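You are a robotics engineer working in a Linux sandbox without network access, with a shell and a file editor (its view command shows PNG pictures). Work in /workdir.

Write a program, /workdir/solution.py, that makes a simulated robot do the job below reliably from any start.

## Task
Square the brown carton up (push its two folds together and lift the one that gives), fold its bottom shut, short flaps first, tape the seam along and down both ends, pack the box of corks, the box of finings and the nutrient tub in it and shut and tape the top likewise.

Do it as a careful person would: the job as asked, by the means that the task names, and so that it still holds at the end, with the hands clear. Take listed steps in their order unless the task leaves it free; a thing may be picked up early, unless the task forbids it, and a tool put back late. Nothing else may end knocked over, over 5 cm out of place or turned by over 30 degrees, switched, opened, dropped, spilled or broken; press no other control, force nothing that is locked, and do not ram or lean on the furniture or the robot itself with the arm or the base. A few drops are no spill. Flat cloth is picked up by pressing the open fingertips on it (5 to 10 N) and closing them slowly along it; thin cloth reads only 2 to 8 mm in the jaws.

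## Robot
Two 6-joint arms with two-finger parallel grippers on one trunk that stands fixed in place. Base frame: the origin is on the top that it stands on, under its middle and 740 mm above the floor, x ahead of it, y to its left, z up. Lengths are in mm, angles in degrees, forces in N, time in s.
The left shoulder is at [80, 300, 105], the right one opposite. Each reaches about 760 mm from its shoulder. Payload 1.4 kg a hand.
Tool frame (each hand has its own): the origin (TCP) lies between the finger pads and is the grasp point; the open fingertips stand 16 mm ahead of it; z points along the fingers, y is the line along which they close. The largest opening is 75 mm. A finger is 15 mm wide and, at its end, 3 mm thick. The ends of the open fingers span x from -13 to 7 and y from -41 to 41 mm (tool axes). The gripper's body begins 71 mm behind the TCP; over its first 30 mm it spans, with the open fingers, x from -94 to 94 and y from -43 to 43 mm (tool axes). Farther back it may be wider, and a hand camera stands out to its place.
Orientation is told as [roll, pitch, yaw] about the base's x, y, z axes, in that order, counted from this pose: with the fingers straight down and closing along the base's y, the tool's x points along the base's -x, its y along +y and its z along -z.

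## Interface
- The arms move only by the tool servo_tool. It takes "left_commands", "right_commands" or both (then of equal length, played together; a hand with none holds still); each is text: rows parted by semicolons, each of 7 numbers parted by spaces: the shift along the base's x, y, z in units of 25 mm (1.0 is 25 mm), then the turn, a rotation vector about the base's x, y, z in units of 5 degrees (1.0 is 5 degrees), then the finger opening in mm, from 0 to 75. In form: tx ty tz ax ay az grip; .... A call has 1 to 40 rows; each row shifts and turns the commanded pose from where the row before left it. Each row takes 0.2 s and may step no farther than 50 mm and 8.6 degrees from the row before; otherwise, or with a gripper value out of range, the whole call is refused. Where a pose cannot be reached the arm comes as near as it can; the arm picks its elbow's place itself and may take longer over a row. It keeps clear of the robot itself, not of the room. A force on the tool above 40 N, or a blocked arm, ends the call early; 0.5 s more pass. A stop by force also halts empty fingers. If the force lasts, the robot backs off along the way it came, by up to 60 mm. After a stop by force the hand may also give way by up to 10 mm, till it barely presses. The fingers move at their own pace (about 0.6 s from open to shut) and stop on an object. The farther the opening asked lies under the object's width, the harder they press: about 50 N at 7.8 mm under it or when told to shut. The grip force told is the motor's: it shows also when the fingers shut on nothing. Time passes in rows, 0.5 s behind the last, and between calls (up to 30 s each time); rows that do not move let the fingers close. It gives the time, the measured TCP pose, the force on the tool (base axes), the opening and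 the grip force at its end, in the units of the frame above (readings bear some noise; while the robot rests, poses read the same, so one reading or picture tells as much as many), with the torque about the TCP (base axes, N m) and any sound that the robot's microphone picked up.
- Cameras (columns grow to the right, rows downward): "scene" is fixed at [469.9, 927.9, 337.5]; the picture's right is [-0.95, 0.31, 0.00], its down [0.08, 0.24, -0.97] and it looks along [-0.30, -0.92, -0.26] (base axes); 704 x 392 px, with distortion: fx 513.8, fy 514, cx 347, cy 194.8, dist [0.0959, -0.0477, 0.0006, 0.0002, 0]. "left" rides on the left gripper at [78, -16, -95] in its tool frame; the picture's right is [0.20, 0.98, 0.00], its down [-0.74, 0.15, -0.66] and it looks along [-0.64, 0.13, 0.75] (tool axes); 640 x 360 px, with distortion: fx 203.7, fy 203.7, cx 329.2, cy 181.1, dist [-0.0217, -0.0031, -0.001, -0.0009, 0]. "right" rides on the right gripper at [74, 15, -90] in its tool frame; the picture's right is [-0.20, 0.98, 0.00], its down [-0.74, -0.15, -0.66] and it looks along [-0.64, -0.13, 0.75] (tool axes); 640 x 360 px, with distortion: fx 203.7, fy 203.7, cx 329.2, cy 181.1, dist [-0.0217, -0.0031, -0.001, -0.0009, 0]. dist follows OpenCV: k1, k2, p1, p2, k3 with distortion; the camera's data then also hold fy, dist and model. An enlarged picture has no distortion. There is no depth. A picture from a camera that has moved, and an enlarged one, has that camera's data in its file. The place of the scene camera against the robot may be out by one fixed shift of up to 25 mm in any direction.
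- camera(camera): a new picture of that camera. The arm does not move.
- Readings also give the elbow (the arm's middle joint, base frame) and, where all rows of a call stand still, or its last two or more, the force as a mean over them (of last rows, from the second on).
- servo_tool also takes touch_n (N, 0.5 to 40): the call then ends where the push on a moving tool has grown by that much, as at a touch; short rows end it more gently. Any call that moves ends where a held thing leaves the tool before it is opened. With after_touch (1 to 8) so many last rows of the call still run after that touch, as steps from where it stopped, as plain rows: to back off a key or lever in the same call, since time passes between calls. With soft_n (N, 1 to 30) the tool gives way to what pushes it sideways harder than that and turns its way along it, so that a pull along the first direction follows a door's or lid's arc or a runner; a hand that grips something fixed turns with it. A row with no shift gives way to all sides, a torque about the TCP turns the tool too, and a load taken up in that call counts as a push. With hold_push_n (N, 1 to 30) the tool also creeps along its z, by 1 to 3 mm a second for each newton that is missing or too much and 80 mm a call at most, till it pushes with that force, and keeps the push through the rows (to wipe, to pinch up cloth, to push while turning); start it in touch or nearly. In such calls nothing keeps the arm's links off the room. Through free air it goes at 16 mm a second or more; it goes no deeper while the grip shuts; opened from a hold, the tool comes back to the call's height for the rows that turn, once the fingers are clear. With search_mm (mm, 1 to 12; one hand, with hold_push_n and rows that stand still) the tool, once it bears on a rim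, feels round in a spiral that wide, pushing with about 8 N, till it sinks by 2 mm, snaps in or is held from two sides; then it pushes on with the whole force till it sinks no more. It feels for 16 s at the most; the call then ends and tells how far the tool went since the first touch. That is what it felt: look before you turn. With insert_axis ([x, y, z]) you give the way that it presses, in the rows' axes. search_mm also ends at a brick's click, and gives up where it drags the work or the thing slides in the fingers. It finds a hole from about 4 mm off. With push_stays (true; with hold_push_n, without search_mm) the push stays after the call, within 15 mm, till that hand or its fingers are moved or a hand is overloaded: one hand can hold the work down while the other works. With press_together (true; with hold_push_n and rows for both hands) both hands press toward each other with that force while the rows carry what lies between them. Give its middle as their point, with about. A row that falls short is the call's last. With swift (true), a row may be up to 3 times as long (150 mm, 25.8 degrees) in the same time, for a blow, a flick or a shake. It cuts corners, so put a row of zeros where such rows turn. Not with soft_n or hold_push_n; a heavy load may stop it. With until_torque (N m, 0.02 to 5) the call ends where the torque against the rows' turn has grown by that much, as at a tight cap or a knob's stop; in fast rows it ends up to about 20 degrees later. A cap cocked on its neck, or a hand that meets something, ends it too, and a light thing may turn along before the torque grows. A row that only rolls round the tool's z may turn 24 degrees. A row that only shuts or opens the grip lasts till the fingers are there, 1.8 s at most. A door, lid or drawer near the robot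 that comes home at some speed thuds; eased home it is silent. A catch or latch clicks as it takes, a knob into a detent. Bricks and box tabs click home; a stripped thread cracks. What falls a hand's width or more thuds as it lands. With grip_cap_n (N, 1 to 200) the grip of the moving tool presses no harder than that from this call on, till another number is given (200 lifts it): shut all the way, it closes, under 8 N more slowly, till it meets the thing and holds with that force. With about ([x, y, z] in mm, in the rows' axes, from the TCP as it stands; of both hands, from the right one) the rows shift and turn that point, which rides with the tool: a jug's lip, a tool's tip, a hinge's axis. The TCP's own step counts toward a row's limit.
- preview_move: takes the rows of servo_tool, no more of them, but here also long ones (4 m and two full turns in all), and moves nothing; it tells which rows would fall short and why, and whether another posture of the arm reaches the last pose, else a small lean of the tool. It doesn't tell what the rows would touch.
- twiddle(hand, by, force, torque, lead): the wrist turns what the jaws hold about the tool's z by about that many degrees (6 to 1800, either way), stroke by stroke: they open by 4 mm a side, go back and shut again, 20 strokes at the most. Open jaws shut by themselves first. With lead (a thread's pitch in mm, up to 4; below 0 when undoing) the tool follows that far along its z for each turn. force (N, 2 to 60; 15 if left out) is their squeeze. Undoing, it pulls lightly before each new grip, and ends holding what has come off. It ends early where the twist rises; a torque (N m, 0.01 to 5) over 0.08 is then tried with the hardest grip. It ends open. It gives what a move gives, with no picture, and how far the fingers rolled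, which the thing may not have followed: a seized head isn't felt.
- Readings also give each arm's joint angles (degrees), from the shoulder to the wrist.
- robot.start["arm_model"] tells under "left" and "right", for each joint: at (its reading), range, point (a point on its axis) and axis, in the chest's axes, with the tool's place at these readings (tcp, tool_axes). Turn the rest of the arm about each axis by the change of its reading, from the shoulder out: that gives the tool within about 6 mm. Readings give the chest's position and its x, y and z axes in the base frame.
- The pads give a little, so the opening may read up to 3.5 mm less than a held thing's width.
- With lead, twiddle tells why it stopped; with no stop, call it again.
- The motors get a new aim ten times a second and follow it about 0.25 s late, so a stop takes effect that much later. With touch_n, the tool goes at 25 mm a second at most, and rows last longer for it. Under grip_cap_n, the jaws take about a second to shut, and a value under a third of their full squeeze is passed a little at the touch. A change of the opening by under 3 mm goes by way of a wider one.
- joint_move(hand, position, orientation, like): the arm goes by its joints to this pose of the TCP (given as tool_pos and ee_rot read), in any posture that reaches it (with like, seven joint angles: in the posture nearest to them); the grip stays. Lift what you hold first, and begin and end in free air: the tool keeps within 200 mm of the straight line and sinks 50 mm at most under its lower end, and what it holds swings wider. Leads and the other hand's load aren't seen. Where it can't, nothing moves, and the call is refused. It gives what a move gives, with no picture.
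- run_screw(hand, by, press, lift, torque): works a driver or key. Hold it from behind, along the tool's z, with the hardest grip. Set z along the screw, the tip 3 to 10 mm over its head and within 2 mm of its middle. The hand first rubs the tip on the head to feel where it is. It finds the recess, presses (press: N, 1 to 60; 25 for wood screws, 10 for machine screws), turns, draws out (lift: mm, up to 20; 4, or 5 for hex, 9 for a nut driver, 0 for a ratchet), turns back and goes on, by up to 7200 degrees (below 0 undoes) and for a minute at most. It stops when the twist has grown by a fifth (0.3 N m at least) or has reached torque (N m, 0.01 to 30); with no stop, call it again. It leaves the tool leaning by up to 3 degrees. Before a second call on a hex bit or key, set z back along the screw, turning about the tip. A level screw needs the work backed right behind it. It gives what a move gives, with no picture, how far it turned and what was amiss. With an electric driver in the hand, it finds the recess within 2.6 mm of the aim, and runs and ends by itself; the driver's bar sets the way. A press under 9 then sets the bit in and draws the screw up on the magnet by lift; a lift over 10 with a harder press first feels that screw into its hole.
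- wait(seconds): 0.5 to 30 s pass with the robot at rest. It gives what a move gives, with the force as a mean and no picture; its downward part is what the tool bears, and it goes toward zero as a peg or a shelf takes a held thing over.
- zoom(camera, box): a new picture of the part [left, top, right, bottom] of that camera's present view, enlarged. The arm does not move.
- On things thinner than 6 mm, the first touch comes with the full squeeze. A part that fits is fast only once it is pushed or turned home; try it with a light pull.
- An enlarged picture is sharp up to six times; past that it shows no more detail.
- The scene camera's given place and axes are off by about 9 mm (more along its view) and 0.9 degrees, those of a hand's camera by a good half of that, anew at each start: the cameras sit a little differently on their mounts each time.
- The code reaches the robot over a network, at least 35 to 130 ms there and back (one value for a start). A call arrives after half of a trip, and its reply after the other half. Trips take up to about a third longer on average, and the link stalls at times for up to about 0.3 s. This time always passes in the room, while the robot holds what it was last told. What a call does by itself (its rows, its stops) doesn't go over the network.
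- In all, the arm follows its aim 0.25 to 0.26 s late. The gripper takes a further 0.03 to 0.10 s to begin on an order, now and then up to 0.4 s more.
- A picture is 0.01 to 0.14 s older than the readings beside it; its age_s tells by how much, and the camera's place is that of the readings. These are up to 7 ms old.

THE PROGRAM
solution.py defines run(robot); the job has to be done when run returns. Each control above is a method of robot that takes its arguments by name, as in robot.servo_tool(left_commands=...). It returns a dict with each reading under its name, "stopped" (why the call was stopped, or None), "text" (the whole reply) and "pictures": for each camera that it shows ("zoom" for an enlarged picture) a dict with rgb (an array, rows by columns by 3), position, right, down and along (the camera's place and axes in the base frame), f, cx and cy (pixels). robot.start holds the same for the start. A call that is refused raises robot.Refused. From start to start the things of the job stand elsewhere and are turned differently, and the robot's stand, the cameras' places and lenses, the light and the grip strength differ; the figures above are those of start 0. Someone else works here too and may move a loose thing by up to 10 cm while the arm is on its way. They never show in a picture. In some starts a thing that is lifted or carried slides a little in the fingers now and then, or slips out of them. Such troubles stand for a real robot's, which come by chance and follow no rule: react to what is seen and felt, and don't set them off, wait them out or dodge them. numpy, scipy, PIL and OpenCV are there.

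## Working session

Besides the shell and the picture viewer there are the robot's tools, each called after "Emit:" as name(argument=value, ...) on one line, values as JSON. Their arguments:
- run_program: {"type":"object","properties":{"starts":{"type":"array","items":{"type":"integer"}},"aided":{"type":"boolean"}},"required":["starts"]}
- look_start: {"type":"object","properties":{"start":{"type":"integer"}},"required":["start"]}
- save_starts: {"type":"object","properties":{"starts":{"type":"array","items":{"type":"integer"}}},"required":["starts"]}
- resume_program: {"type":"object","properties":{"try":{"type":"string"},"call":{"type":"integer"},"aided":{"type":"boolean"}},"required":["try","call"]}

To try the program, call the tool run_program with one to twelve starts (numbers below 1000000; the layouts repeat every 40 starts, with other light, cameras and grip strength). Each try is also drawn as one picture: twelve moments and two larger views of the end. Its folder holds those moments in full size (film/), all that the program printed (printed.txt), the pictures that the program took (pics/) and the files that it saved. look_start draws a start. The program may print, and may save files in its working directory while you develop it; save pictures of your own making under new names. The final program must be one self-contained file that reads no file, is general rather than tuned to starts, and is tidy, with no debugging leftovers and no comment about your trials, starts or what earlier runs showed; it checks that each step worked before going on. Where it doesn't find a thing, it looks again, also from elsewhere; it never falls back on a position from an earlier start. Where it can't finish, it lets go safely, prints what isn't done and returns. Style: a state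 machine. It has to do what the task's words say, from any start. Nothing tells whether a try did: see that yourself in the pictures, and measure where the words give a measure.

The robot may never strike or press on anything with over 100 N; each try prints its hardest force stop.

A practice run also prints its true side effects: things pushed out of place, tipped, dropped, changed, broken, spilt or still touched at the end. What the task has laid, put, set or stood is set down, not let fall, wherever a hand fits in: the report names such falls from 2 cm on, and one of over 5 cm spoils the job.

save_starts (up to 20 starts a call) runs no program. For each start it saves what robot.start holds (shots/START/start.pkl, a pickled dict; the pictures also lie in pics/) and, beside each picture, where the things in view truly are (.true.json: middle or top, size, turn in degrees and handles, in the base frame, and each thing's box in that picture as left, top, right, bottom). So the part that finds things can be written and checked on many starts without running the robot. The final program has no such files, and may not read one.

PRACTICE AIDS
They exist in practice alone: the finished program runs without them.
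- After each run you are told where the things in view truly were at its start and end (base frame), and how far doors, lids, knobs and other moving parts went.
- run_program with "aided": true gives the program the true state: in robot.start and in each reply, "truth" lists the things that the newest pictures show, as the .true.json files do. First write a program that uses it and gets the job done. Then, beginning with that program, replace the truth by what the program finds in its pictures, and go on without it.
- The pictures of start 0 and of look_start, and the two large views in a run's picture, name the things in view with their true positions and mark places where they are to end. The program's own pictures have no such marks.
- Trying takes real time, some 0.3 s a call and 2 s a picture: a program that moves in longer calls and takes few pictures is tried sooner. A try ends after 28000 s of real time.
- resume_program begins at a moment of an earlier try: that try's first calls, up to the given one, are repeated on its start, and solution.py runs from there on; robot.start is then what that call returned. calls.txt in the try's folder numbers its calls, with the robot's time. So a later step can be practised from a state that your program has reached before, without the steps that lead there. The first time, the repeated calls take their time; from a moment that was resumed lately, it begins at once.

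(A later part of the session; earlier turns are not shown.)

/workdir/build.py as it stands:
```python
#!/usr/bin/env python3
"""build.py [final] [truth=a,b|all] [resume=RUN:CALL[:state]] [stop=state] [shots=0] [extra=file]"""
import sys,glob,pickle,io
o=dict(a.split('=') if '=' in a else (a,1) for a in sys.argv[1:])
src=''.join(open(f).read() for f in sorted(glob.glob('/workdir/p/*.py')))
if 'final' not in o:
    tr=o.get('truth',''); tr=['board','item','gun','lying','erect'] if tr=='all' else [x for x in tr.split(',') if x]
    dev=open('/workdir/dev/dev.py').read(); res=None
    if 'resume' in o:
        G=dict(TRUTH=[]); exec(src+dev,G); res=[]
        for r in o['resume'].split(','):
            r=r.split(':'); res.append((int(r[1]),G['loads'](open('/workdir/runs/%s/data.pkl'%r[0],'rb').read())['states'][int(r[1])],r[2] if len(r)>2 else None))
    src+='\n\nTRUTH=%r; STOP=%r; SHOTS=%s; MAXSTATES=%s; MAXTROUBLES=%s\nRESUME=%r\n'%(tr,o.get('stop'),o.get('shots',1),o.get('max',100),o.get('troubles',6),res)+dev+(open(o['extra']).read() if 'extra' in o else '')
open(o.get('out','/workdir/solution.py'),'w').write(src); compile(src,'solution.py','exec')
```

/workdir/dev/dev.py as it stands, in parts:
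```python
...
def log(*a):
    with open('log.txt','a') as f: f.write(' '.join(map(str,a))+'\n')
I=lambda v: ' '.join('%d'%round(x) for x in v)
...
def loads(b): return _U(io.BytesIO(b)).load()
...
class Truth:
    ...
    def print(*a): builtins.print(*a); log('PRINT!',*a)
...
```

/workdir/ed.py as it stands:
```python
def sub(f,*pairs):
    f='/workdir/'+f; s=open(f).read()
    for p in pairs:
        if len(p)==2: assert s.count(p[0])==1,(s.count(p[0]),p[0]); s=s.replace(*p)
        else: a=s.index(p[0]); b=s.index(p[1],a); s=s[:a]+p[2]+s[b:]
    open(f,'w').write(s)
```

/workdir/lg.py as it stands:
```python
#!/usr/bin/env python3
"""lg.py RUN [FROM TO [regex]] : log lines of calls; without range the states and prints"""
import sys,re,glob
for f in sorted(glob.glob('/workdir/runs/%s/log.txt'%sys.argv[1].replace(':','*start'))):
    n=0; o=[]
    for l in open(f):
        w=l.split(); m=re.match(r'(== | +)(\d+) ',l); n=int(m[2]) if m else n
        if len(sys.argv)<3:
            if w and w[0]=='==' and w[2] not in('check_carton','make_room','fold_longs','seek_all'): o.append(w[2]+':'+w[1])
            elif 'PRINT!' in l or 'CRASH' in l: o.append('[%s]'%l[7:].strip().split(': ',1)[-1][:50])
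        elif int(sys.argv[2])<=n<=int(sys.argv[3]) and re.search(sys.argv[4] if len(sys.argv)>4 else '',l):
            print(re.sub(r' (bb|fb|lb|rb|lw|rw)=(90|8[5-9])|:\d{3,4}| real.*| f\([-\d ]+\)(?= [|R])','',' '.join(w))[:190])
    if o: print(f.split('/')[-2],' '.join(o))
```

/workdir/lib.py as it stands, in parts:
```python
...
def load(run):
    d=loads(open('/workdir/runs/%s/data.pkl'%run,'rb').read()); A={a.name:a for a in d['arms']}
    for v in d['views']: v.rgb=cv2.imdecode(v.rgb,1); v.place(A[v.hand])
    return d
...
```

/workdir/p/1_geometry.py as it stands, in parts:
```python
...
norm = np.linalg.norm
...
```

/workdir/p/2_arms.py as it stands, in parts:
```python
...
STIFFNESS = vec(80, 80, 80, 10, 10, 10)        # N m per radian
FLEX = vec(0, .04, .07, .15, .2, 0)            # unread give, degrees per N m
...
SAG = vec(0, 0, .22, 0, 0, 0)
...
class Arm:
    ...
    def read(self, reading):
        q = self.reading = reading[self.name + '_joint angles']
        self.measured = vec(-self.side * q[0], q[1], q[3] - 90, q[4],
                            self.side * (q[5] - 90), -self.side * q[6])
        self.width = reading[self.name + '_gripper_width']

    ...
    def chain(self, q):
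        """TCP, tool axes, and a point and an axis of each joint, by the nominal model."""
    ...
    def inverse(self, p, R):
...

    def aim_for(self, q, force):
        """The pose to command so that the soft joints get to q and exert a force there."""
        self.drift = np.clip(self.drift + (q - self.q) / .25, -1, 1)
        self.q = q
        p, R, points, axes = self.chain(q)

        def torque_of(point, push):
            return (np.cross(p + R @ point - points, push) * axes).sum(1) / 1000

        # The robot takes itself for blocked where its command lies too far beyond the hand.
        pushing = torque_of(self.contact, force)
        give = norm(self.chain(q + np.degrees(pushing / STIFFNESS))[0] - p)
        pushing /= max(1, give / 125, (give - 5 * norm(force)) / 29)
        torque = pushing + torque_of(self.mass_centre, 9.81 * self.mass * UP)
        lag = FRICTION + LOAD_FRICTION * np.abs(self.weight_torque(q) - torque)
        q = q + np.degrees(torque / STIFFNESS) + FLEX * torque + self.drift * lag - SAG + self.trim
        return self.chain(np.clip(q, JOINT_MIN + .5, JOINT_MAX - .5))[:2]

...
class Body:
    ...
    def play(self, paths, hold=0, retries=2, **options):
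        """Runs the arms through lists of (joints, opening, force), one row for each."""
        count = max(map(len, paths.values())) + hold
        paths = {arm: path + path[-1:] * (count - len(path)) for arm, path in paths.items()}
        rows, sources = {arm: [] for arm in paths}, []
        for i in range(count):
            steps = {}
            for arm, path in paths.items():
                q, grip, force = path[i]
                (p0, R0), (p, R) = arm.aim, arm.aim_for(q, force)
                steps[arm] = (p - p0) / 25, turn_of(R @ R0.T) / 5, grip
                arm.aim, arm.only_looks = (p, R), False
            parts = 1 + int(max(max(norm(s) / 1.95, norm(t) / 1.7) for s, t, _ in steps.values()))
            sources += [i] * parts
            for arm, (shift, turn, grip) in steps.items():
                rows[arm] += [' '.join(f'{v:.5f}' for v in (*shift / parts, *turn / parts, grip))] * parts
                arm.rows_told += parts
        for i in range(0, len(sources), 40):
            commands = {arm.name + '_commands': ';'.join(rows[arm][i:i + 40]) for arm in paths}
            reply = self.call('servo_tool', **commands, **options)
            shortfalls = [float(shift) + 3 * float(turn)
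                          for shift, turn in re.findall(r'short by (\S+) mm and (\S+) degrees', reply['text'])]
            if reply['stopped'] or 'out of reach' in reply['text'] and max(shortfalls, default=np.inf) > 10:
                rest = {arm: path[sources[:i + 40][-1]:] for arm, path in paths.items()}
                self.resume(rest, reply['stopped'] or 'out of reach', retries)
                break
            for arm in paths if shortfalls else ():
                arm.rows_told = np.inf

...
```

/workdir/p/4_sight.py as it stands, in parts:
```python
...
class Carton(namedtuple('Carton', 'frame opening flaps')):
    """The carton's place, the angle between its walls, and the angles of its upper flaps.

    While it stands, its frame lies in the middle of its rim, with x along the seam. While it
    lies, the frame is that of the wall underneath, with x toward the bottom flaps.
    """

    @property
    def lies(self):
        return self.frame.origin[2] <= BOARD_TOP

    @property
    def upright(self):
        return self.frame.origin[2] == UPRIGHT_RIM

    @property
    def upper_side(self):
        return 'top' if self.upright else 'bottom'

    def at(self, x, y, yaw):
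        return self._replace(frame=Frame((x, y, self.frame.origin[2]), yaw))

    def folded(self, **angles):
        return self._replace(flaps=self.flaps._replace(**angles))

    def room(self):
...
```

```bash
cd /workdir; ./lg.py 068:3030 321 342 | cut -c1-130; ./lg.py 068:3030; ./lg.py 068:3030 440 520 '>>|tape_near_end|take_gun' | cut -c1-110| head -30;  ./lg.py 069:3021 626 650 '>>|L\(' | cut -c1-150 | cut -d'|' -f1
```

```text
== 321 <lambda> t=0
== 321 tape_near_end t=0
322 tape_near_end R(385 60 189) e(3 -2 -11) r(-2 0 0) w74.8 F(0 0 -21) | ft=1 C(316 57 138) y13
>> stopped in row 8 (left hand): the arm was blocked; the commanded pose is now the measured one
326 take_stock R(385 59 189) e(3 -2 -11) r(-2 0 0) w74.5 F(0 0 -21) | ft=1 C(317 56 138) y13
>> stopped in row 6 (left hand): the arm was blocked; the commanded pose is now the measured one
330 take_stock R(385 59 188) e(3 -3 -12) r(-2 0 0) w74.5 F(0 0 -21) | C(317 55 138) y14
>> stopped in row 6 (left hand): the arm was blocked; the commanded pose is now the measured one
334 take_stock R(385 59 188) e(3 -2 -12) r(-2 0 0) w74.5 F(0 0 -21) | ft=1 C(318 55 138) y14
334 resume L(182 35 125) e(3 5 -5) r(1 -1 0) w21.9 | ft=1 C(318 55 138) y14
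334 resume L(182 35 125) e(3 5 -5) r(1 -1 0) w21.9 | ft=1 C(318 55 138) y14
334 tape_near_end L(182 35 125) e(3 5 -5) r(1 -1 0) w21.9 | ft=1 C(318 55 138) y14
PRINT! tape_near_end: a move ended early (stopped in row 6 (left hand): the arm was blocked; the commanded pose is now the measure
== 335 recover t=683
337 free_hand L(186 37 124) e(4 2 0) r(0 -1 0) w21.9 | ft=1 C(317 55 138) y14
338 free_hand L(189 34 164) e(7 -1 5) r(-1 -2 1) w21.9 | ft=1 C(317 55 138) y14
339 free_hand L(189 34 199) e(7 -1 4) r(-1 -2 1) w21.9 | ft=1 C(317 55 138) y14
340 free_hand L(189 33 229) e(7 -2 5) r(-1 -2 1) w21.9 | ft=1 C(317 55 138) y14
341 free_hand L(188 35 257) e(6 0 3) r(-1 -1 1) w21.9 | ft=1 C(317 55 138) y14
342 lay_gun L(182 587 119) e(4 7 -2) r(1 -1 0) w21.9 | C(316 55 138) y14
068_start3030 <lambda>:321 tape_near_end:321 [a move ended early (stopped in row 6 (left hand): ] recover:335 fold_bottom_longs:413 hold_shut:422 check_shut:425 take_gun:431 tape_near_end:446 tape_seam:468 tape_far_end:491 return_gun:508 check_tape:520 turn_over:531 [STOPPED at turn_over]
446 take_gun L(171 18 238) e(0 1 6) r(-1 -1 -1) w21.9 | ft=2 C(311 57 138) y14
== 446 tape_near_end t=902
447 tape_near_end R(382 64 189) e(4 -1 -10) r(-1 -1 0) w74.8 F(0 0 -21) | ft=2 C(311 57 138) y14
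>> stopped in row 8 (left hand): the arm was blocked; the commanded pose is now the measured one
452 tape_near_end L(179 19 142) e(2 1 0) r(0 0 0) w21.9 | ft=1 C(312 57 138) y15
455 tape_near_end L(184 21 137) e(1 1 1) r(0 0 0) w21.9 | ft=1 C(312 57 138) y15
456 tape_near_end L(195 24 138) e(3 2 2) r(0 -1 0) w21.9 F(1 0 0) R(381 62 187) e(3 -2 -12) r(-2 0 0) w74.8 F(
457 tape_near_end L(197 24 135) e(0 1 1) r(0 0 0) w21.9 F(3 1 0) R(381 62 187) e(3 -2 -12) r(-2 0 0) w74.8 F(-
458 tape_near_end L(200 25 136) e(2 2 1) r(0 0 0) w21.9 F(6 2 0) R(380 63 188) e(2 -1 -12) r(-2 1 0) w74.5 F(-
459 tape_near_end L(199 28 144) e(1 5 -4) r(1 0 0) w21.9 F(6 2 0) | ft=1 C(312 57 138) y15 rip
460 tape_near_end L(200 29 157) e(1 8 -9) r(2 0 0) w21.9 F(6 2 0) | ft=1 C(312 57 138) y15 rip
461 tape_near_end L(200 26 174) e(1 8 -8) r(2 0 0) w21.9 F(6 2 0) | ft=1 C(312 57 138) y15 rip
464 tape_near_end L(197 20 185) e(-2 3 -2) r(0 0 -1) w21.9 F(2 1 0) R(381 63 188) e(3 -2 -12) r(-2 1 -1) w74.8
465 tape_near_end L(200 16 196) e(3 -3 2) r(-1 -1 0) w21.9 F(1 0 0) R(380 62 187) e(2 -2 -12) r(-2 1 -1) w74.8
466 tape_near_end L(199 22 204) e(2 -1 1) r(0 -1 0) w21.9 R(381 63 187) e(3 -2 -12) r(-2 1 -1) w74.8 F(0 0 -21
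467 tape_near_end L(206 27 208) e(2 0 2) r(0 -1 0) w21.9 | ft=1 C(312 57 138) y14
468 tape_near_end L(215 28 209) e(3 -1 3) r(0 -1 0) w21.9 | ft=1 C(312 57 138) y14
626 tape_seam L(225 32 131) e(-12 -3 6) r(-1 2 -1) w21.8 F(0 0 -8) 
627 tape_seam L(226 32 131) e(-18 -2 6) r(-1 3 -2) w21.8 F(0 0 -8) 
628 tape_seam L(230 33 131) e(-21 -2 6) r(-1 3 -2) w21.8 F(0 0 -8) 
>> left hand out of reach, approached as far as the arm can: row 4 (row 4: the arm would meet the other arm; short by 4.0 mm and 0.0 degrees)
629 tape_seam L(238 33 130) e(-29 -3 5) r(-1 4 -2) w21.8 F(0 0 -8) 
630 tape_seam L(238 33 131) e(-31 -3 6) r(-1 4 -2) w21.8 F(0 0 -8) 
631 tape_seam L(238 33 131) e(-31 -2 6) r(-1 4 -2) w21.8 F(0 0 -8) 
632 tape_seam L(238 33 131) e(-31 -1 6) r(-1 4 -2) w21.8 F(0 0 -8) 
633 tape_seam L(242 32 130) e(-11 1 4) r(0 0 -1) w21.8 F(0 0 -4) 
636 tape_seam L(247 35 130) e(-20 1 4) r(0 2 -2) w21.8 F(0 0 -8) 
637 tape_seam L(249 37 130) e(-25 2 3) r(0 2 -2) w21.8 F(0 0 -8) 
638 tape_seam L(252 38 130) e(-29 3 3) r(0 3 -2) w21.8 F(0 0 -8) 
639 tape_seam L(255 38 130) e(-33 3 3) r(0 4 -3) w21.8 F(0 0 -8) 
640 tape_seam L(279 40 130) e(-34 2 3) r(0 4 -3) w21.8 F(0 0 -8) 
641 tape_seam L(279 40 130) e(-34 1 3) r(0 4 -3) w21.8 F(0 0 -8) 
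642 tape_seam L(279 40 130) e(-34 1 3) r(0 4 -3) w21.8 F(0 0 -8) 
643 tape_seam L(280 41 130) e(-32 2 3) r(0 4 -2) w21.8 F(0 0 -8) 
644 tape_seam L(301 46 130) e(-36 2 4) r(0 5 -3) w21.8 F(0 0 -8) 
645 tape_seam L(301 46 130) e(-35 3 3) r(0 5 -3) w21.8 F(0 0 -8) 
646 tape_seam L(302 46 129) e(-34 3 3) r(0 5 -3) w21.8 F(0 0 -8) 
647 tape_seam L(304 45 130) e(-33 3 3) r(0 5 -3) w21.8 F(0 0 -8) 
648 tape_seam L(327 50 130) e(-35 2 3) r(0 5 -3) w21.8 F(0 0 -8) 
649 tape_seam L(326 50 130) e(-35 2 3) r(0 5 -3) w21.8 F(0 0 -8) 
650 tape_seam L(326 50 130) e(-35 2 3) r(0 5 -3) w21.8 F(0 0 -8) 
```

```bash
cd /workdir; cat > t.py <<'E'
exec(open('lib.py').read())
d=loads(open('runs/068_start3030/data.pkl','rb').read())
for n in (446,452,455,456,457,458,459,460,461,464,465,466,467,468):
    job,name,T,sc,rd=loads(d['states'][n]); a=job.left
    p,R=a.chain(a.measured)[:2]; off=a.aim[0]-p
    print(n,'%.1f'%norm(off),I(off),'dq',(a.inverse(*a.aim)-a.measured),'drift',a.drift,rd['left_wrist_force'])
R=pickle.load(open('blk.pkl','rb')); R=[r for r in R if r[4]]
k=sorted([r for r in R if r[5]>.3 and r[6]==0],key=lambda r:-norm(r[7]))[:14]
for r in k: print(r[0][-4:],r[1],r[2],'%.1f'%norm(r[7]),I(r[7]),'ang%.1f'%r[8],r[9],r[12]-r[11])
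for F in (1.5,2,3,4,6.5,8,13,20,21):
    k=sorted([r for r in R if abs(r[6]-F)<.3 and r[0][:3]>='066'],key=lambda r:-norm(r[7]))[:3]
    print(F,[('%.1f'%norm(r[7]),'%.1f'%norm(r[9]),r[2][:9],r[3][0]) for r in k])
E
OMP_NUM_THREADS=1 python3 t.py
```

```text
446 19.4 -4 2 19 dq [-0.4 -0.6 -0.  -3.8  0.4 -1.5] drift [-1. -1.  1.  1. -1. -1.] [1.3, -0.2, -2.0]
452 39.6 -3 6 39 dq [ 0.  -1.3 -0.4 -6.9 -0.1 -1.1] drift [-1.  -1.   0.9 -1.   0.7 -1. ] [1.4, -0.4, -1.8]
455 38.2 -3 5 38 dq [ 0.3 -1.3 -0.2 -6.9 -0.6 -1. ] drift [ 1. -1.  1. -1. -1. -1.] [-1.3, -1.9, -1.0]
456 35.8 4 3 35 dq [ 0.7 -0.3 -0.4 -7.2  0.1  0.7] drift [ 1.   0.4  1.  -1.  -1.  -1. ] [-2.0, 0.4, -2.4]
457 40.2 12 6 38 dq [ 0.9 -0.2 -0.5 -7.7  2.2  3.1] drift [ 1.  1.  1. -1. -1. -1.] [-3.7, -0.7, -2.5]
458 55.6 27 12 47 dq [ 1.7 -0.1 -1.2 -8.6  5.1  7.1] drift [ 1.   1.   0.6 -1.  -1.  -1. ] [-7.7, -0.9, -3.9]
459 61.3 24 15 54 dq [ 1.6 -0.3 -3.  -6.4  5.1  7.1] drift [ 0.9  1.  -1.   1.  -0.9 -1. ] [-6.7, -0.3, -8.9]
460 66.0 23 15 60 dq [ 1.6 -0.3 -3.2 -7.7  5.   6.6] drift [ 1.  1. -1.  1. -1. -1.] [-6.9, -0.9, -7.5]
461 65.5 23 15 60 dq [ 1.8 -0.3 -2.9 -8.6  5.   6.1] drift [ 1.  1. -1.  1. -1. -1.] [-7.4, -1.6, -7.9]
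464 51.3 6 6 51 dq [ 0.7 -0.1 -2.7 -7.7  1.9  1.2] drift [ 1.  1. -1. -1. -1. -1.] [-3.6, -0.6, -7.1]
465 35.2 2 6 35 dq [ 0.1 -0.4 -2.7 -3.   2.   0.8] drift [-0.3  0.8 -1.   1.   0.3 -1. ] [-0.9, 1.1, -7.0]
466 31.0 -5 5 30 dq [ 0.4 -0.3 -2.6 -2.5 -0.6 -1.4] drift [ 1.  1. -1.  1. -1. -1.] [-1.9, 0.0, -6.7]
467 29.4 -6 3 29 dq [ 0.  -0.2 -2.4 -2.7 -0.3 -1.3] drift [ 1.  1. -1.  1. -1. -1.] [-1.5, 0.2, -7.3]
468 36.0 -5 3 36 dq [ 0.4 -0.1 -2.2 -5.2 -0.8 -1.5] drift [ 1.  1. -1. -1. -1. -1.] [-1.9, -0.3, -6.4]
2000 627 tape_near_end 51.0 3 1 51 ang8.6 [-2.9  0.6 -6.5] [ 0.5 -0.2 -3.6 -5.1  0.2 -0.8]
2025 452 tape_near_end 50.8 -1 3 51 ang8.8 [-3.4  1.4 -7. ] [ 0.2 -0.7 -3.2 -5.2  0.4 -0.6]
2025 487 tape_far_end 49.2 -20 1 45 ang3.4 [ 1.4 -0.4 -6. ] [ 0.4 -3.9 -1.6 -0.  -0.4 -2.4]
2000 453 tape_near_end 49.1 -5 2 49 ang7.2 [ 0.1  0.8 -6.7] [-0.5 -1.4 -3.6 -2.6  0.8 -1.5]
2025 627 tape_near_end 48.6 -1 4 48 ang8.3 [-2.4  0.9 -6.8] [ 0.7 -0.5 -3.  -5.2 -0.5 -1.2]
2011 534 tape_far_end 48.1 -17 -3 45 ang5.4 [ 4.5 -0.4 -4.1] [-0.3 -5.1  2.4 -4.6  0.  -2.2]
2002 696 tape_near_end 48.1 -4 8 47 ang9.8 [ 1.3 -3.6 -1.5] [ 0.7 -2.8  0.8 -8.1 -0.5 -1.9]
2011 896 tape_near_end 47.9 5 1 48 ang9.0 [-3.8  1.7 -6.6] [ 0.4 -0.8 -2.4 -5.9  0.6 -0.5]
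2002 700 tape_near_end 47.6 4 3 47 ang8.6 [-4.8  1.9 -6.6] [ 1.  -0.7 -2.  -6.2 -0.5 -1.5]
2011 936 tape_far_end 47.5 -17 -4 44 ang2.7 [ 0.6 -0.1 -5.1] [-0.4 -4.1 -0.1 -0.9  0.1 -3.2]
2011 897 tape_near_end 47.5 8 2 47 ang9.2 [-4.5  1.1 -6.5] [ 0.7 -0.7 -2.4 -6.   1.   0. ]
2002 844 tape_near_end 47.3 -3 6 47 ang9.5 [ 1.2 -2.8 -1.7] [ 0.7 -2.2  0.2 -7.9 -0.8 -1.9]
2002 848 tape_near_end 47.2 4 1 47 ang8.6 [-2.5  2.  -7. ] [ 0.7 -0.2 -2.3 -6.5 -0.5 -1.4]
3018 457 tape_near_end 46.9 -2 3 47 ang7.6 [ 0.8  0.7 -6.7] [-0.5 -1.1 -3.5 -3.   0.7  0. ]
1.5 [('58.1', '8.1', 'tape_near', 'l'), ('58.0', '6.8', 'tape_near', 'l'), ('57.5', '8.0', 'tape_near', 'l')]
2 [('54.1', '9.4', 'tape_near', 'l'), ('54.0', '8.4', 'tape_near', 'l'), ('52.0', '7.8', 'tape_near', 'l')]
3 [('66.1', '9.7', 'tape_near', 'l'), ('65.8', '10.3', 'tape_near', 'l'), ('65.7', '9.0', 'tape_near', 'l')]
4 [('32.0', '8.9', 'fold_top_', 'l'), ('30.8', '7.5', 'fold_top_', 'l'), ('30.3', '8.3', 'fold_top_', 'l')]
6.5 [('86.3', '11.2', 'tape_near', 'l'), ('84.7', '11.8', 'tape_near', 'l'), ('84.0', '12.1', 'tape_near', 'l')]
8 [('70.9', '7.6', 'fold_top_', 'l'), ('69.8', '7.1', 'fold_top_', 'l'), ('68.9', '7.8', 'fold_top_', 'l')]
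13 [('90.1', '12.3', 'hold_shut', 'r'), ('89.1', '14.0', 'hold_shut', 'r'), ('87.5', '12.2', 'hold_shut', 'r')]
20 [('118.0', '19.9', 'tape_far_', 'r'), ('117.8', '19.0', 'tape_far_', 'r'), ('117.0', '21.4', 'tape_far_', 'r')]
21 [('122.8', '20.3', 'tape_near', 'r'), ('122.6', '18.7', 'tape_near', 'r'), ('122.3', '19.6', 'tape_near', 'r')]
```

```bash
cd /workdir && cat > t2.py <<'E'
import glob,re,sys
for f in sorted(glob.glob('runs/%s*/log.txt'%sys.argv[1])):
    o=[]
    for l in open(f):
        m=re.match(r'\s+\d+ (tape_(near|far)_end):\d+ L\((\S+) (\S+) (\S+)\) e\([^)]*\) r\([^)]*\) w\S+ F',l)
        if l.startswith('==') and '_end' in l: o.append('|')
        if m:
            z=int(m[5]); z-=118 if ' 64) y' in l or 'lt=9' in l else 192
            s=''.join('R' if w=='rip' else 'S' for w in re.findall('rip|snap',l))
            if z<-25 or s: o.append('%d%s'%(-z,s))
    print(f[14:18],*o)
E
python3 t2.py 067_start302
```

```text
3020 | 59 56 55 44R 33R 9R | 11R 25R 37R 50 66 68 62S | 59 58R 55 43SR 32R 17R | 12R 24R 40R 51SR 63R 71 63S
3021 | 56 60 58 47R 32R 4R | 10R 23R 36R 54 63 69 62 54 | 56 58 58R 44SR 33R 6R | 58 62 56R 45SR 32R 6R | 57 58 59R 45SR 32R 16R
3022 | 58 57 57 45R 31R 15R | 10R 23R 37R 54 65 68 64S | 59R 58 58 42SR 28R 12R | 15R 24R 38R 53SR 64R 69 65S
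3023 | 58 57 56 43R 31R 18R | 11R 26R 38R 52 65 67 63S | 58 59R 57 44SR 31R 18R | 10R 24R 39R 54SR 63R 70 64S
3024 | 58 56 56 46R 32R 7R | 12R 26R 37R 50 62 69 60S | 57 57R 55 42SR 32R 13R | 12R 23R 36R 52SR 63R 71 64S
3027 | 57 59 58 46R 31R 18R | 11R 24R 40R 50 63 66 63S | 59 58R 57 45SR 32R 18R | 13R 25R 38R 52SR 63R 68 64S
3028 | 56 58 58 46R 34R 7R | 12R 24R 36R 51 63 68 62S | 57 58R 58 48SR 31R 8R | 13R 23R 38R 53SR 63R 67 62S
```

```bash
cd /workdir && cat > t.py <<'E'
from ed import sub
sub('p/2_arms.py',('''    def aim_for(self, q, force):
        """The pose to command so that the soft joints get to q and exert a force there."""
''','''    @property
    def droops(self):
        """Whether the hand is to be level, with nothing on it but the weight of a heavy load."""
        return self.mass > .3 and abs(self.R[2, 2]) < .5 and norm(self.force) < 1

    def aim_for(self, q, force, slack=False):
        """The pose to command so that the soft joints get to q and exert a force there.

        With slack, the friction of a wrist that has got there is left to bear a part of the load.
        """
'''),('''        q = q + np.degrees(torque / STIFFNESS) + FLEX * torque + self.drift * lag - SAG + self.trim
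''','''        drift = np.r_[self.drift[:3], .5 if slack else self.drift[3], self.drift[4:]]
        q = q + np.degrees(torque / STIFFNESS) + FLEX * torque + drift * lag - SAG + self.trim
'''),("        count = max(map(len, paths.values())) + hold\n","        count = max(map(len, paths.values())) + max(hold, *(2 * arm.droops for arm in paths))\n"),
("arm.aim, arm.aim_for(q, force)\n                steps","arm.aim, arm.aim_for(q, force, slack=arm.droops and i == count - 1)\n                steps"))
E
python3 t.py; grep -n "\.mass" p/*.py | cut -c1-150; ./build.py; OMP_NUM_THREADS=1 python3 dry.py 9 1 2>&1 | tail -3 | cut -c1-200
```

```text
p/2_arms.py:48:        self.mass, self.mass_centre = 0, ZERO
p/2_arms.py:149:        return self.mass > .3 and abs(self.R[2, 2]) < .5 and norm(self.force) < 1
p/2_arms.py:167:        torque = pushing + torque_of(self.mass_centre, 9.81 * self.mass * UP)
p/5_job.py:462:        arm.mass, arm.mass_centre, arm.held = GUN_MASS, vec(50, 0, 0), GUN_BALLS
p/5_job.py:596:        arm.mass = .09
The job is done.
9 calls 372 check_gun 
```

Emit:
run_program(starts=[3031,3032,3033,3037,3038,3009,3029,3004,3030,3007,3000,3011], aided=true)

```text
start 3031: the program ran to its end; ended at 1798 s after 956 calls; force stops 0; side effects: none; picture: runs/070_start3031/film.png
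truly, at the start (base frame, mm): brown carton middle [326.0, 77.0, 14.0], turned 90.0 degrees; brown carton inside top [370.0, 77.0, 91.0], turned 90.0 degrees; box of finings middle [307.0, -154.0, 40.0], turned 18.0 degrees; nutrient tub middle [459.0, -146.0, 44.0], turned 126.0 degrees; brown carton right bottom flap middle [411.0, 262.0, 16.0], turned to -0.0 degrees (shut 90.0, open 0.0); brown carton back bottom flap middle [415.0, 227.0, 23.0], turned to 0.0 degrees (shut 90.0, open 0.0); brown carton back wall middle [326.0, 227.0, 23.0], turned to 178.0 degrees (shut 90.0, open 0.0); packing board middle [326.0, 215.0, 6.0], turned 90.0 degrees; brown carton back top flap middle [237.0, 227.0, 23.0], turned to 0.0 degrees (shut 90.0, open 0.0); brown carton front bottom flap middle [414.0, 77.0, 14.0], turned to 0.0 degrees (shut 90.0, open 0.0); red tape gun middle [325.0, 527.0, 41.0], turned -175.0 degrees; brown carton left bottom flap middle [410.0, 42.0, 20.0], turned to 0.0 degrees (shut 90.0, open 0.0); brown carton left wall middle [325.0, 42.0, 20.0], turned to 2.0 degrees (shut 90.0, open 0.0); brown carton left top flap middle [241.0, 42.0, 20.0], turned to 0.0 degrees (shut 90.0, open 0.0)
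truly, at the end (base frame, mm): brown carton middle [304.0, 125.0, 64.0], turned 12.0 degrees; packing board middle [325.0, 215.0, 6.0], turned 90.0 degrees; brown carton front top flap middle [312.0, 88.0, 115.0], turned to 90.2 degrees (shut 90.0, open 0.0); red tape gun middle [313.0, 527.0, 41.0], turned -174.0 degrees; brown carton right top flap middle [395.0, 64.0, 111.0], turned to 90.1 degrees (shut 90.0, open 0.0); brown carton right wall middle [432.0, 73.0, 64.0], turned to 87.6 degrees (shut 90.0, open 0.0); brown carton back top flap middle [333.0, 13.0, 115.0], turned to 90.3 degrees (shut 90.0, open 0.0); brown carton back wall middle [341.0, -24.0, 64.0], turned to 92.4 degrees (shut 90.0, open 0.0); brown carton left wall middle [213.0, 28.0, 64.0], turned to 87.6 degrees (shut 90.0, open 0.0); brown carton back bottom flap middle [333.0, 13.0, 14.0], turned to 90.0 degrees (shut 90.0, open 0.0)
truly, parts that move: brown carton right bottom flap turns from 90 (shut) to 0 (open) degrees: -0 at the start, -0 to 148 on the way, 89.7 at the end; brown carton back bottom flap turns from 90 (shut) to 0 (open) degrees: 0 at the start, -1.8 to 90.3 on the way, 90 at the end; brown carton back wall turns from 90 (shut) to 0 (open) degrees: 178 at the start, 45 to 178 on the way, 92.4 at the end; brown carton back top flap turns from 90 (shut) to 0 (open) degrees: 0 at the start, -0.3 to 90.3 on the way, 90.3 at the end; brown carton front bottom flap turns from 90 (shut) to 0 (open) degrees: 0 at the start, -0.3 to 90.4 on the way, 90 at the end; brown carton left bottom flap turns from 90 (shut) to 0 (open) degrees: 0 at the start, 0 to 148 on the way, 89.7 at the end; brown carton left wall turns from 90 (shut) to 0 (open) degrees: 2 at the start, 2 to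 135 on the way, 87.6 at the end; brown carton left top flap turns from 90 (shut) to 0 (open) degrees: 0 at the start, -1.4 to 115.4 on the way, 90 at the end
tape_seam: the roller of the tape gun does not follow the carton
pack: a move ended early (stopped in row 15 (right hand): the held thing left the tool; the commanded pose is now the measured one)
The job is done.

start 3032: the program ran to its end; ended at 1370 s after 694 calls; force stops 0; side effects: none; picture: runs/070_start3032/film.png
truly, at the start (base frame, mm): brown carton middle [348.0, 84.0, 14.0], turned 91.0 degrees; box of corks middle [220.0, -69.0, 37.0], turned -166.0 degrees; brown carton inside top [393.0, 85.0, 91.0], turned 91.0 degrees; box of finings middle [271.0, -209.0, 40.0], turned -100.0 degrees; nutrient tub middle [456.0, -94.0, 44.0], turned 101.0 degrees; brown carton right bottom flap middle [431.0, 270.0, 16.0], turned to -0.0 degrees (shut 90.0, open 0.0); brown carton right wall middle [346.0, 269.0, 16.0], turned to 2.0 degrees (shut 90.0, open 0.0); brown carton back bottom flap middle [435.0, 235.0, 23.0], turned to 0.0 degrees (shut 90.0, open 0.0); brown carton back wall middle [346.0, 234.0, 23.0], turned to 178.0 degrees (shut 90.0, open 0.0); brown carton right top flap middle [261.0, 268.0, 16.0], turned to -0.0 degrees (shut 90.0, open 0.0); brown carton back top flap middle [257.0, 232.0, 23.0], turned to 0.0 degrees (shut 90.0, open 0.0); packing board middle [327.0, 159.0, 6.0], turned 91.0 degrees; red tape gun middle [319.0, 471.0, 41.0], turned -174.0 degrees; brown carton front bottom flap middle [437.0, 85.0, 14.0], turned to 0.0 degrees (shut 90.0, open 0.0); brown carton left bottom flap middle [434.0, 50.0, 20.0], turned to 0.0 degrees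 (shut 90.0, open 0.0); brown carton left wall middle [349.0, 49.0, 20.0], turned to 2.0 degrees (shut 90.0, open 0.0)
truly, at the end (base frame, mm): brown carton middle [300.0, 125.0, 64.0], turned 11.0 degrees; red tape gun middle [315.0, 473.0, 41.0], turned -174.0 degrees; brown carton front top flap middle [308.0, 87.0, 115.0], turned to 90.2 degrees (shut 90.0, open 0.0); packing board middle [327.0, 159.0, 6.0], turned 91.0 degrees; brown carton right top flap middle [391.0, 63.0, 111.0], turned to 89.9 degrees (shut 90.0, open 0.0); brown carton left top flap middle [246.0, 37.0, 111.0], turned to 89.9 degrees (shut 90.0, open 0.0); brown carton front bottom flap middle [308.0, 87.0, 14.0], turned to 90.0 degrees (shut 90.0, open 0.0); brown carton right wall middle [428.0, 72.0, 64.0], turned to 87.8 degrees (shut 90.0, open 0.0); brown carton back top flap middle [329.0, 13.0, 115.0], turned to 90.2 degrees (shut 90.0, open 0.0); brown carton back wall middle [336.0, -25.0, 64.0], turned to 92.2 degrees (shut 90.0, open 0.0); brown carton right bottom flap middle [391.0, 63.0, 17.0], turned to 89.7 degrees (shut 90.0, open 0.0); brown carton left wall middle [209.0, 28.0, 64.0], turned to 87.8 degrees (shut 90.0, open 0.0); brown carton back bottom flap middle [329.0, 13.0, 14.0], turned to 90.0 degrees (shut 90.0, open 0.0)
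truly, parts that move: brown carton right bottom flap turns from 90 (shut) to 0 (open) degrees: -0 at the start, -0 to 148.6 on the way, 89.7 at the end; brown carton right wall turns from 90 (shut) to 0 (open) degrees: 2 at the start, 2 to 135 on the way, 87.8 at the end; brown carton back bottom flap turns from 90 (shut) to 0 (open) degrees: 0 at the start, -1.2 to 90.4 on the way, 90 at the end; brown carton back wall turns from 90 (shut) to 0 (open) degrees: 178 at the start, 45 to 178 on the way, 92.2 at the end; brown carton right top flap turns from 90 (shut) to 0 (open) degrees: -0 at the start, -0 to 149.3 on the way, 89.9 at the end; brown carton back top flap turns from 90 (shut) to 0 (open) degrees: 0 at the start, -0.7 to 90.3 on the way, 90.2 at the end; brown carton front bottom flap turns from 90 (shut) to 0 (open) degrees: 0 at the start, 0 to 90.4 on the way, 90 at the end; brown carton left bottom flap turns from 90 (shut) to 0 (open) degrees: 0 at the start, 0 to 147.7 on the way, 89.7 at the end
make_room: the box of finings does not seem to be where it was
The job is done.

start 3033: the program ran to its end; ended at 1443 s after 774 calls; force stops 0; side effects: none; picture: runs/070_start3033/film.png
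truly, at the start (base frame, mm): brown carton middle [339.0, 55.0, 14.0], turned 90.0 degrees; box of corks middle [213.0, -135.0, 37.0], turned -168.0 degrees; brown carton inside top [384.0, 54.0, 91.0], turned 90.0 degrees; box of finings middle [330.0, -266.0, 40.0], turned 91.0 degrees; nutrient tub middle [433.0, -224.0, 44.0], turned -13.0 degrees; brown carton right bottom flap middle [426.0, 239.0, 16.0], turned to -0.0 degrees (shut 90.0, open 0.0); brown carton right wall middle [341.0, 240.0, 16.0], turned to 2.0 degrees (shut 90.0, open 0.0); brown carton back bottom flap middle [429.0, 204.0, 23.0], turned to 0.0 degrees (shut 90.0, open 0.0); brown carton back wall middle [341.0, 205.0, 23.0], turned to 178.0 degrees (shut 90.0, open 0.0); red tape gun middle [319.0, 443.0, 41.0], turned -175.0 degrees; brown carton back top flap middle [252.0, 205.0, 23.0], turned to 0.0 degrees (shut 90.0, open 0.0); packing board middle [320.0, 130.0, 6.0], turned 90.0 degrees; brown carton front bottom flap middle [428.0, 54.0, 14.0], turned to 0.0 degrees (shut 90.0, open 0.0); brown carton left bottom flap middle [424.0, 19.0, 20.0], turned to 0.0 degrees (shut 90.0, open 0.0); brown carton left wall middle [339.0, 20.0, 20.0], turned to 2.0 degrees (shut 90.0, open 0.0); brown carton left top flap middle [254.0, 20.0, 20.0], turned to 0.0 degrees (shut 90.0, open 0.0)
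truly, at the end (base frame, mm): brown carton middle [300.0, 128.0, 64.0], turned 10.0 degrees; red tape gun middle [320.0, 448.0, 41.0], turned -176.0 degrees; brown carton front top flap middle [306.0, 90.0, 115.0], turned to 90.1 degrees (shut 90.0, open 0.0); packing board middle [320.0, 130.0, 6.0], turned 90.0 degrees; brown carton right top flap middle [389.0, 65.0, 111.0], turned to 90.0 degrees (shut 90.0, open 0.0); brown carton left top flap middle [243.0, 41.0, 111.0], turned to 90.0 degrees (shut 90.0, open 0.0); brown carton front bottom flap middle [306.0, 90.0, 14.0], turned to 90.0 degrees (shut 90.0, open 0.0); brown carton right wall middle [426.0, 73.0, 64.0], turned to 87.8 degrees (shut 90.0, open 0.0); brown carton back top flap middle [326.0, 15.0, 115.0], turned to 90.3 degrees (shut 90.0, open 0.0); brown carton back wall middle [332.0, -22.0, 64.0], turned to 92.2 degrees (shut 90.0, open 0.0); brown carton left wall middle [206.0, 33.0, 64.0], turned to 87.8 degrees (shut 90.0, open 0.0); brown carton right bottom flap middle [389.0, 65.0, 17.0], turned to 89.7 degrees (shut 90.0, open 0.0); brown carton back bottom flap middle [326.0, 15.0, 14.0], turned to 90.0 degrees (shut 90.0, open 0.0)
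truly, parts that move: brown carton right bottom flap turns from 90 (shut) to 0 (open) degrees: -0 at the start, -0 to 147.5 on the way, 89.7 at the end; brown carton right wall turns from 90 (shut) to 0 (open) degrees: 2 at the start, 2 to 135 on the way, 87.8 at the end; brown carton back bottom flap turns from 90 (shut) to 0 (open) degrees: 0 at the start, -0.9 to 90.3 on the way, 90 at the end; brown carton back wall turns from 90 (shut) to 0 (open) degrees: 178 at the start, 45 to 178 on the way, 92.2 at the end; brown carton back top flap turns from 90 (shut) to 0 (open) degrees: 0 at the start, -1.5 to 90.3 on the way, 90.3 at the end; brown carton front bottom flap turns from 90 (shut) to 0 (open) degrees: 0 at the start, 0 to 90.4 on the way, 90 at the end; brown carton left bottom flap turns from 90 (shut) to 0 (open) degrees: 0 at the start, 0 to 148.2 on the way, 89.7 at the end; brown carton left wall turns from 90 (shut) to 0 (open) degrees: 2 at the start, 2 to 135 on the way, 87.8 at the end
tape_seam: the roller of the tape gun does not follow the carton
The job is done.

start 3037: the program ran to its end; ended at 1324 s after 679 calls; force stops 0; side effects: none; picture: runs/070_start3037/film.png
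truly, at the start (base frame, mm): brown carton middle [341.0, -15.0, 14.0], turned 91.0 degrees; box of corks middle [372.0, -169.0, 37.0], turned -176.0 degrees; brown carton inside top [385.0, -15.0, 91.0], turned 91.0 degrees; box of finings middle [350.0, -272.0, 40.0], turned 170.0 degrees; nutrient tub middle [441.0, -267.0, 44.0], turned 15.0 degrees; red tape gun middle [310.0, 372.0, 41.0], turned -174.0 degrees; brown carton right bottom flap middle [422.0, 171.0, 16.0], turned to -0.0 degrees (shut 90.0, open 0.0); brown carton right wall middle [337.0, 170.0, 16.0], turned to 2.0 degrees (shut 90.0, open 0.0); brown carton back bottom flap middle [427.0, 136.0, 23.0], turned to 0.0 degrees (shut 90.0, open 0.0); brown carton back wall middle [338.0, 135.0, 23.0], turned to 178.0 degrees (shut 90.0, open 0.0); brown carton back top flap middle [249.0, 133.0, 23.0], turned to 0.0 degrees (shut 90.0, open 0.0); brown carton left bottom flap middle [426.0, -49.0, 20.0], turned to 0.0 degrees (shut 90.0, open 0.0); brown carton left wall middle [341.0, -50.0, 20.0], turned to 2.0 degrees (shut 90.0, open 0.0); packing board middle [319.0, 59.0, 6.0], turned 91.0 degrees; brown carton left top flap middle [256.0, -52.0, 20.0], turned to 0.0 degrees (shut 90.0, open 0.0); brown carton front bottom flap middle [429.0, -14.0, 14.0], turned to 0.0 degrees (shut 90.0, open 0.0)
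truly, at the end (base frame, mm): brown carton middle [307.0, 121.0, 64.0], turned 8.0 degrees; red tape gun middle [310.0, 368.0, 41.0], turned -176.0 degrees; brown carton front top flap middle [313.0, 83.0, 115.0], turned to 90.2 degrees (shut 90.0, open 0.0); brown carton right top flap middle [395.0, 54.0, 110.0], turned to 91.1 degrees (shut 90.0, open 0.0); brown carton left top flap middle [248.0, 36.0, 111.0], turned to 90.0 degrees (shut 90.0, open 0.0); brown carton front bottom flap middle [313.0, 83.0, 14.0], turned to 90.0 degrees (shut 90.0, open 0.0); brown carton back top flap middle [330.0, 8.0, 115.0], turned to 90.3 degrees (shut 90.0, open 0.0); brown carton right wall middle [432.0, 61.0, 64.0], turned to 87.5 degrees (shut 90.0, open 0.0); brown carton back wall middle [335.0, -30.0, 64.0], turned to 92.5 degrees (shut 90.0, open 0.0); packing board middle [319.0, 59.0, 6.0], turned 91.0 degrees; brown carton left wall middle [211.0, 29.0, 64.0], turned to 87.5 degrees (shut 90.0, open 0.0)
truly, parts that move: brown carton right bottom flap turns from 90 (shut) to 0 (open) degrees: -0 at the start, -0 to 146.1 on the way, 89.7 at the end; brown carton right wall turns from 90 (shut) to 0 (open) degrees: 2 at the start, 2 to 135 on the way, 87.5 at the end; brown carton back bottom flap turns from 90 (shut) to 0 (open) degrees: 0 at the start, -1.7 to 90.3 on the way, 90 at the end; brown carton back wall turns from 90 (shut) to 0 (open) degrees: 178 at the start, 45 to 178 on the way, 92.5 at the end; brown carton back top flap turns from 90 (shut) to 0 (open) degrees: 0 at the start, -0.5 to 90.3 on the way, 90.3 at the end; brown carton left bottom flap turns from 90 (shut) to 0 (open) degrees: 0 at the start, 0 to 148.3 on the way, 89.7 at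 the end; brown carton left wall turns from 90 (shut) to 0 (open) degrees: 2 at the start, 2 to 135 on the way, 87.5 at the end; brown carton left top flap turns from 90 (shut) to 0 (open) degrees: 0 at the start, -1.5 to 115.9 on the way, 90 at the end
The job is done.

start 3038: the program ran to its end; ended at 1550 s after 833 calls; force stops 0; side effects: none; picture: runs/070_start3038/film.png
truly, at the start (base frame, mm): box of corks middle [353.0, -77.0, 37.0], turned 176.0 degrees; brown carton inside top [383.0, 103.0, 91.0], turned 76.0 degrees; box of finings middle [125.0, -111.0, 18.0], turned 97.0 degrees; nutrient tub middle [475.0, -180.0, 44.0], turned -153.0 degrees; brown carton back wall middle [376.0, 259.0, 23.0], turned to 178.0 degrees (shut 90.0, open 0.0); brown carton back bottom flap middle [462.0, 238.0, 23.0], turned to 0.0 degrees (shut 90.0, open 0.0); brown carton back top flap middle [290.0, 281.0, 23.0], turned to 0.0 degrees (shut 90.0, open 0.0); packing board middle [333.0, 193.0, 6.0], turned 91.0 degrees; brown carton front bottom flap middle [426.0, 93.0, 14.0], turned to 0.0 degrees (shut 90.0, open 0.0); brown carton front top flap middle [253.0, 135.0, 14.0], turned to 0.0 degrees (shut 90.0, open 0.0); red tape gun middle [321.0, 506.0, 41.0], turned -174.0 degrees; brown carton left wall middle [331.0, 80.0, 20.0], turned to 2.0 degrees (shut 90.0, open 0.0); brown carton left bottom flap middle [414.0, 59.0, 20.0], turned to 0.0 degrees (shut 90.0, open 0.0); brown carton left top flap middle [249.0, 100.0, 20.0], turned to 0.0 degrees (shut 90.0, open 0.0)
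truly, at the end (base frame, mm): brown carton middle [300.0, 122.0, 64.0], turned 11.0 degrees; packing board middle [332.0, 193.0, 6.0], turned 91.0 degrees; red tape gun middle [312.0, 503.0, 41.0], turned -173.0 degrees; brown carton front top flap middle [307.0, 85.0, 115.0], turned to 90.2 degrees (shut 90.0, open 0.0); brown carton right top flap middle [390.0, 60.0, 110.0], turned to 91.8 degrees (shut 90.0, open 0.0); brown carton left top flap middle [245.0, 34.0, 111.0], turned to 90.0 degrees (shut 90.0, open 0.0); brown carton right wall middle [427.0, 69.0, 64.0], turned to 87.9 degrees (shut 90.0, open 0.0); brown carton back top flap middle [327.0, 10.0, 115.0], turned to 90.3 degrees (shut 90.0, open 0.0); brown carton back wall middle [335.0, -28.0, 64.0], turned to 92.1 degrees (shut 90.0, open 0.0); brown carton left wall middle [208.0, 25.0, 64.0], turned to 87.9 degrees (shut 90.0, open 0.0)
truly, parts that move: brown carton back wall turns from 90 (shut) to 0 (open) degrees: 178 at the start, 45 to 178 on the way, 92.1 at the end; brown carton back bottom flap turns from 90 (shut) to 0 (open) degrees: 0 at the start, -1.6 to 90.3 on the way, 90 at the end; brown carton back top flap turns from 90 (shut) to 0 (open) degrees: 0 at the start, -0.4 to 90.3 on the way, 90.3 at the end; brown carton front bottom flap turns from 90 (shut) to 0 (open) degrees: 0 at the start, 0 to 90.4 on the way, 90 at the end; brown carton front top flap turns from 90 (shut) to 0 (open) degrees: 0 at the start, -0.9 to 90.5 on the way, 90.2 at the end; brown carton left wall turns from 90 (shut) to 0 (open) degrees: 2 at the start, 2 to 135 on the way, 87.9 at the end; brown carton left bottom flap turns from 90 (shut) to 0 (open) degrees: 0 at the start, 0 to 148.4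 on the way, 89.7 at the end; brown carton left top flap turns from 90 (shut) to 0 (open) degrees: 0 at the start, -1.4 to 116 on the way, 90 at the end
make_room: a move ended early (stopped in row 6 (right hand): the held thing left the tool; the commanded pose is now the measured one)
tape_seam: the roller of the tape gun does not follow the carton
The job is done.

start 3009: the program ran to its end; ended at 1392 s after 734 calls; force stops 0; side effects: none; picture: runs/070_start3009/film.png
truly, at the start (base frame, mm): brown carton middle [370.0, 43.0, 14.0], turned 85.0 degrees; box of corks middle [510.0, -173.0, 31.0], turned 88.0 degrees; brown carton inside top [414.0, 39.0, 91.0], turned 85.0 degrees; box of finings middle [129.0, -119.0, 34.0], turned 137.0 degrees; nutrient tub middle [391.0, -195.0, 44.0], turned 150.0 degrees; brown carton right wall middle [385.0, 228.0, 16.0], turned to 2.0 degrees (shut 90.0, open 0.0); brown carton back wall middle [382.0, 193.0, 23.0], turned to 178.0 degrees (shut 90.0, open 0.0); brown carton right bottom flap middle [470.0, 220.0, 16.0], turned to -0.0 degrees (shut 90.0, open 0.0); brown carton right top flap middle [301.0, 235.0, 16.0], turned to -0.0 degrees (shut 90.0, open 0.0); brown carton back bottom flap middle [471.0, 185.0, 23.0], turned to 0.0 degrees (shut 90.0, open 0.0); brown carton back top flap middle [294.0, 200.0, 23.0], turned to 0.0 degrees (shut 90.0, open 0.0); packing board middle [330.0, 182.0, 6.0], turned 89.0 degrees; red tape gun middle [332.0, 495.0, 41.0], turned -176.0 degrees; brown carton front bottom flap middle [458.0, 36.0, 14.0], turned to 0.0 degrees (shut 90.0, open 0.0); brown carton left wall middle [367.0, 8.0, 20.0], turned to 2.0 degrees (shut 90.0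, open 0.0); brown carton left bottom flap middle [451.0, 1.0, 20.0], turned to 0.0 degrees (shut 90.0, open 0.0)
truly, at the end (base frame, mm): brown carton middle [299.0, 121.0, 64.0], turned 11.0 degrees; red tape gun middle [330.0, 497.0, 41.0], turned -175.0 degrees; packing board middle [329.0, 182.0, 6.0], turned 89.0 degrees; brown carton front top flap middle [306.0, 84.0, 115.0], turned to 90.2 degrees (shut 90.0, open 0.0); brown carton right top flap middle [389.0, 59.0, 111.0], turned to 90.0 degrees (shut 90.0, open 0.0); brown carton left top flap middle [243.0, 34.0, 111.0], turned to 90.0 degrees (shut 90.0, open 0.0); brown carton front bottom flap middle [306.0, 84.0, 14.0], turned to 90.0 degrees (shut 90.0, open 0.0); brown carton right wall middle [426.0, 67.0, 64.0], turned to 88.1 degrees (shut 90.0, open 0.0); brown carton back top flap middle [325.0, 9.0, 115.0], turned to 90.3 degrees (shut 90.0, open 0.0); brown carton back wall middle [332.0, -29.0, 64.0], turned to 91.9 degrees (shut 90.0, open 0.0); brown carton right bottom flap middle [389.0, 59.0, 17.0], turned to 89.7 degrees (shut 90.0, open 0.0); brown carton left wall middle [206.0, 26.0, 64.0], turned to 88.1 degrees (shut 90.0, open 0.0); brown carton back bottom flap middle [325.0, 9.0, 14.0], turned to 90.0 degrees (shut 90.0, open 0.0)
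truly, parts that move: brown carton right wall turns from 90 (shut) to 0 (open) degrees: 2 at the start, 2 to 135 on the way, 88.1 at the end; brown carton back wall turns from 90 (shut) to 0 (open) degrees: 178 at the start, 45 to 178 on the way, 91.9 at the end; brown carton right bottom flap turns from 90 (shut) to 0 (open) degrees: -0 at the start, -0 to 148.3 on the way, 89.7 at the end; brown carton right top flap turns from 90 (shut) to 0 (open) degrees: -0 at the start, -0 to 149.4 on the way, 90 at the end; brown carton back bottom flap turns from 90 (shut) to 0 (open) degrees: 0 at the start, -1.1 to 90.4 on the way, 90 at the end; brown carton back top flap turns from 90 (shut) to 0 (open) degrees: 0 at the start, -2.2 to 90.3 on the way, 90.3 at the end; brown carton front bottom flap turns from 90 (shut) to 0 (open) degrees: 0 at the start, -0.1 to 90.4 on the way, 90 at the end; brown carton left wall turns from 90 (shut) to 0 (open) degrees: 2 at the start, 2 to 135 on the way, 88.1 at the end
make_room: the box of corks does not seem to be where it was
make_room: the box of corks does not seem to be where it was
The job is done.

start 3029: the program ran to its end; ended at 1195 s after 611 calls; force stops 0; side effects: none; picture: runs/070_start3029/film.png
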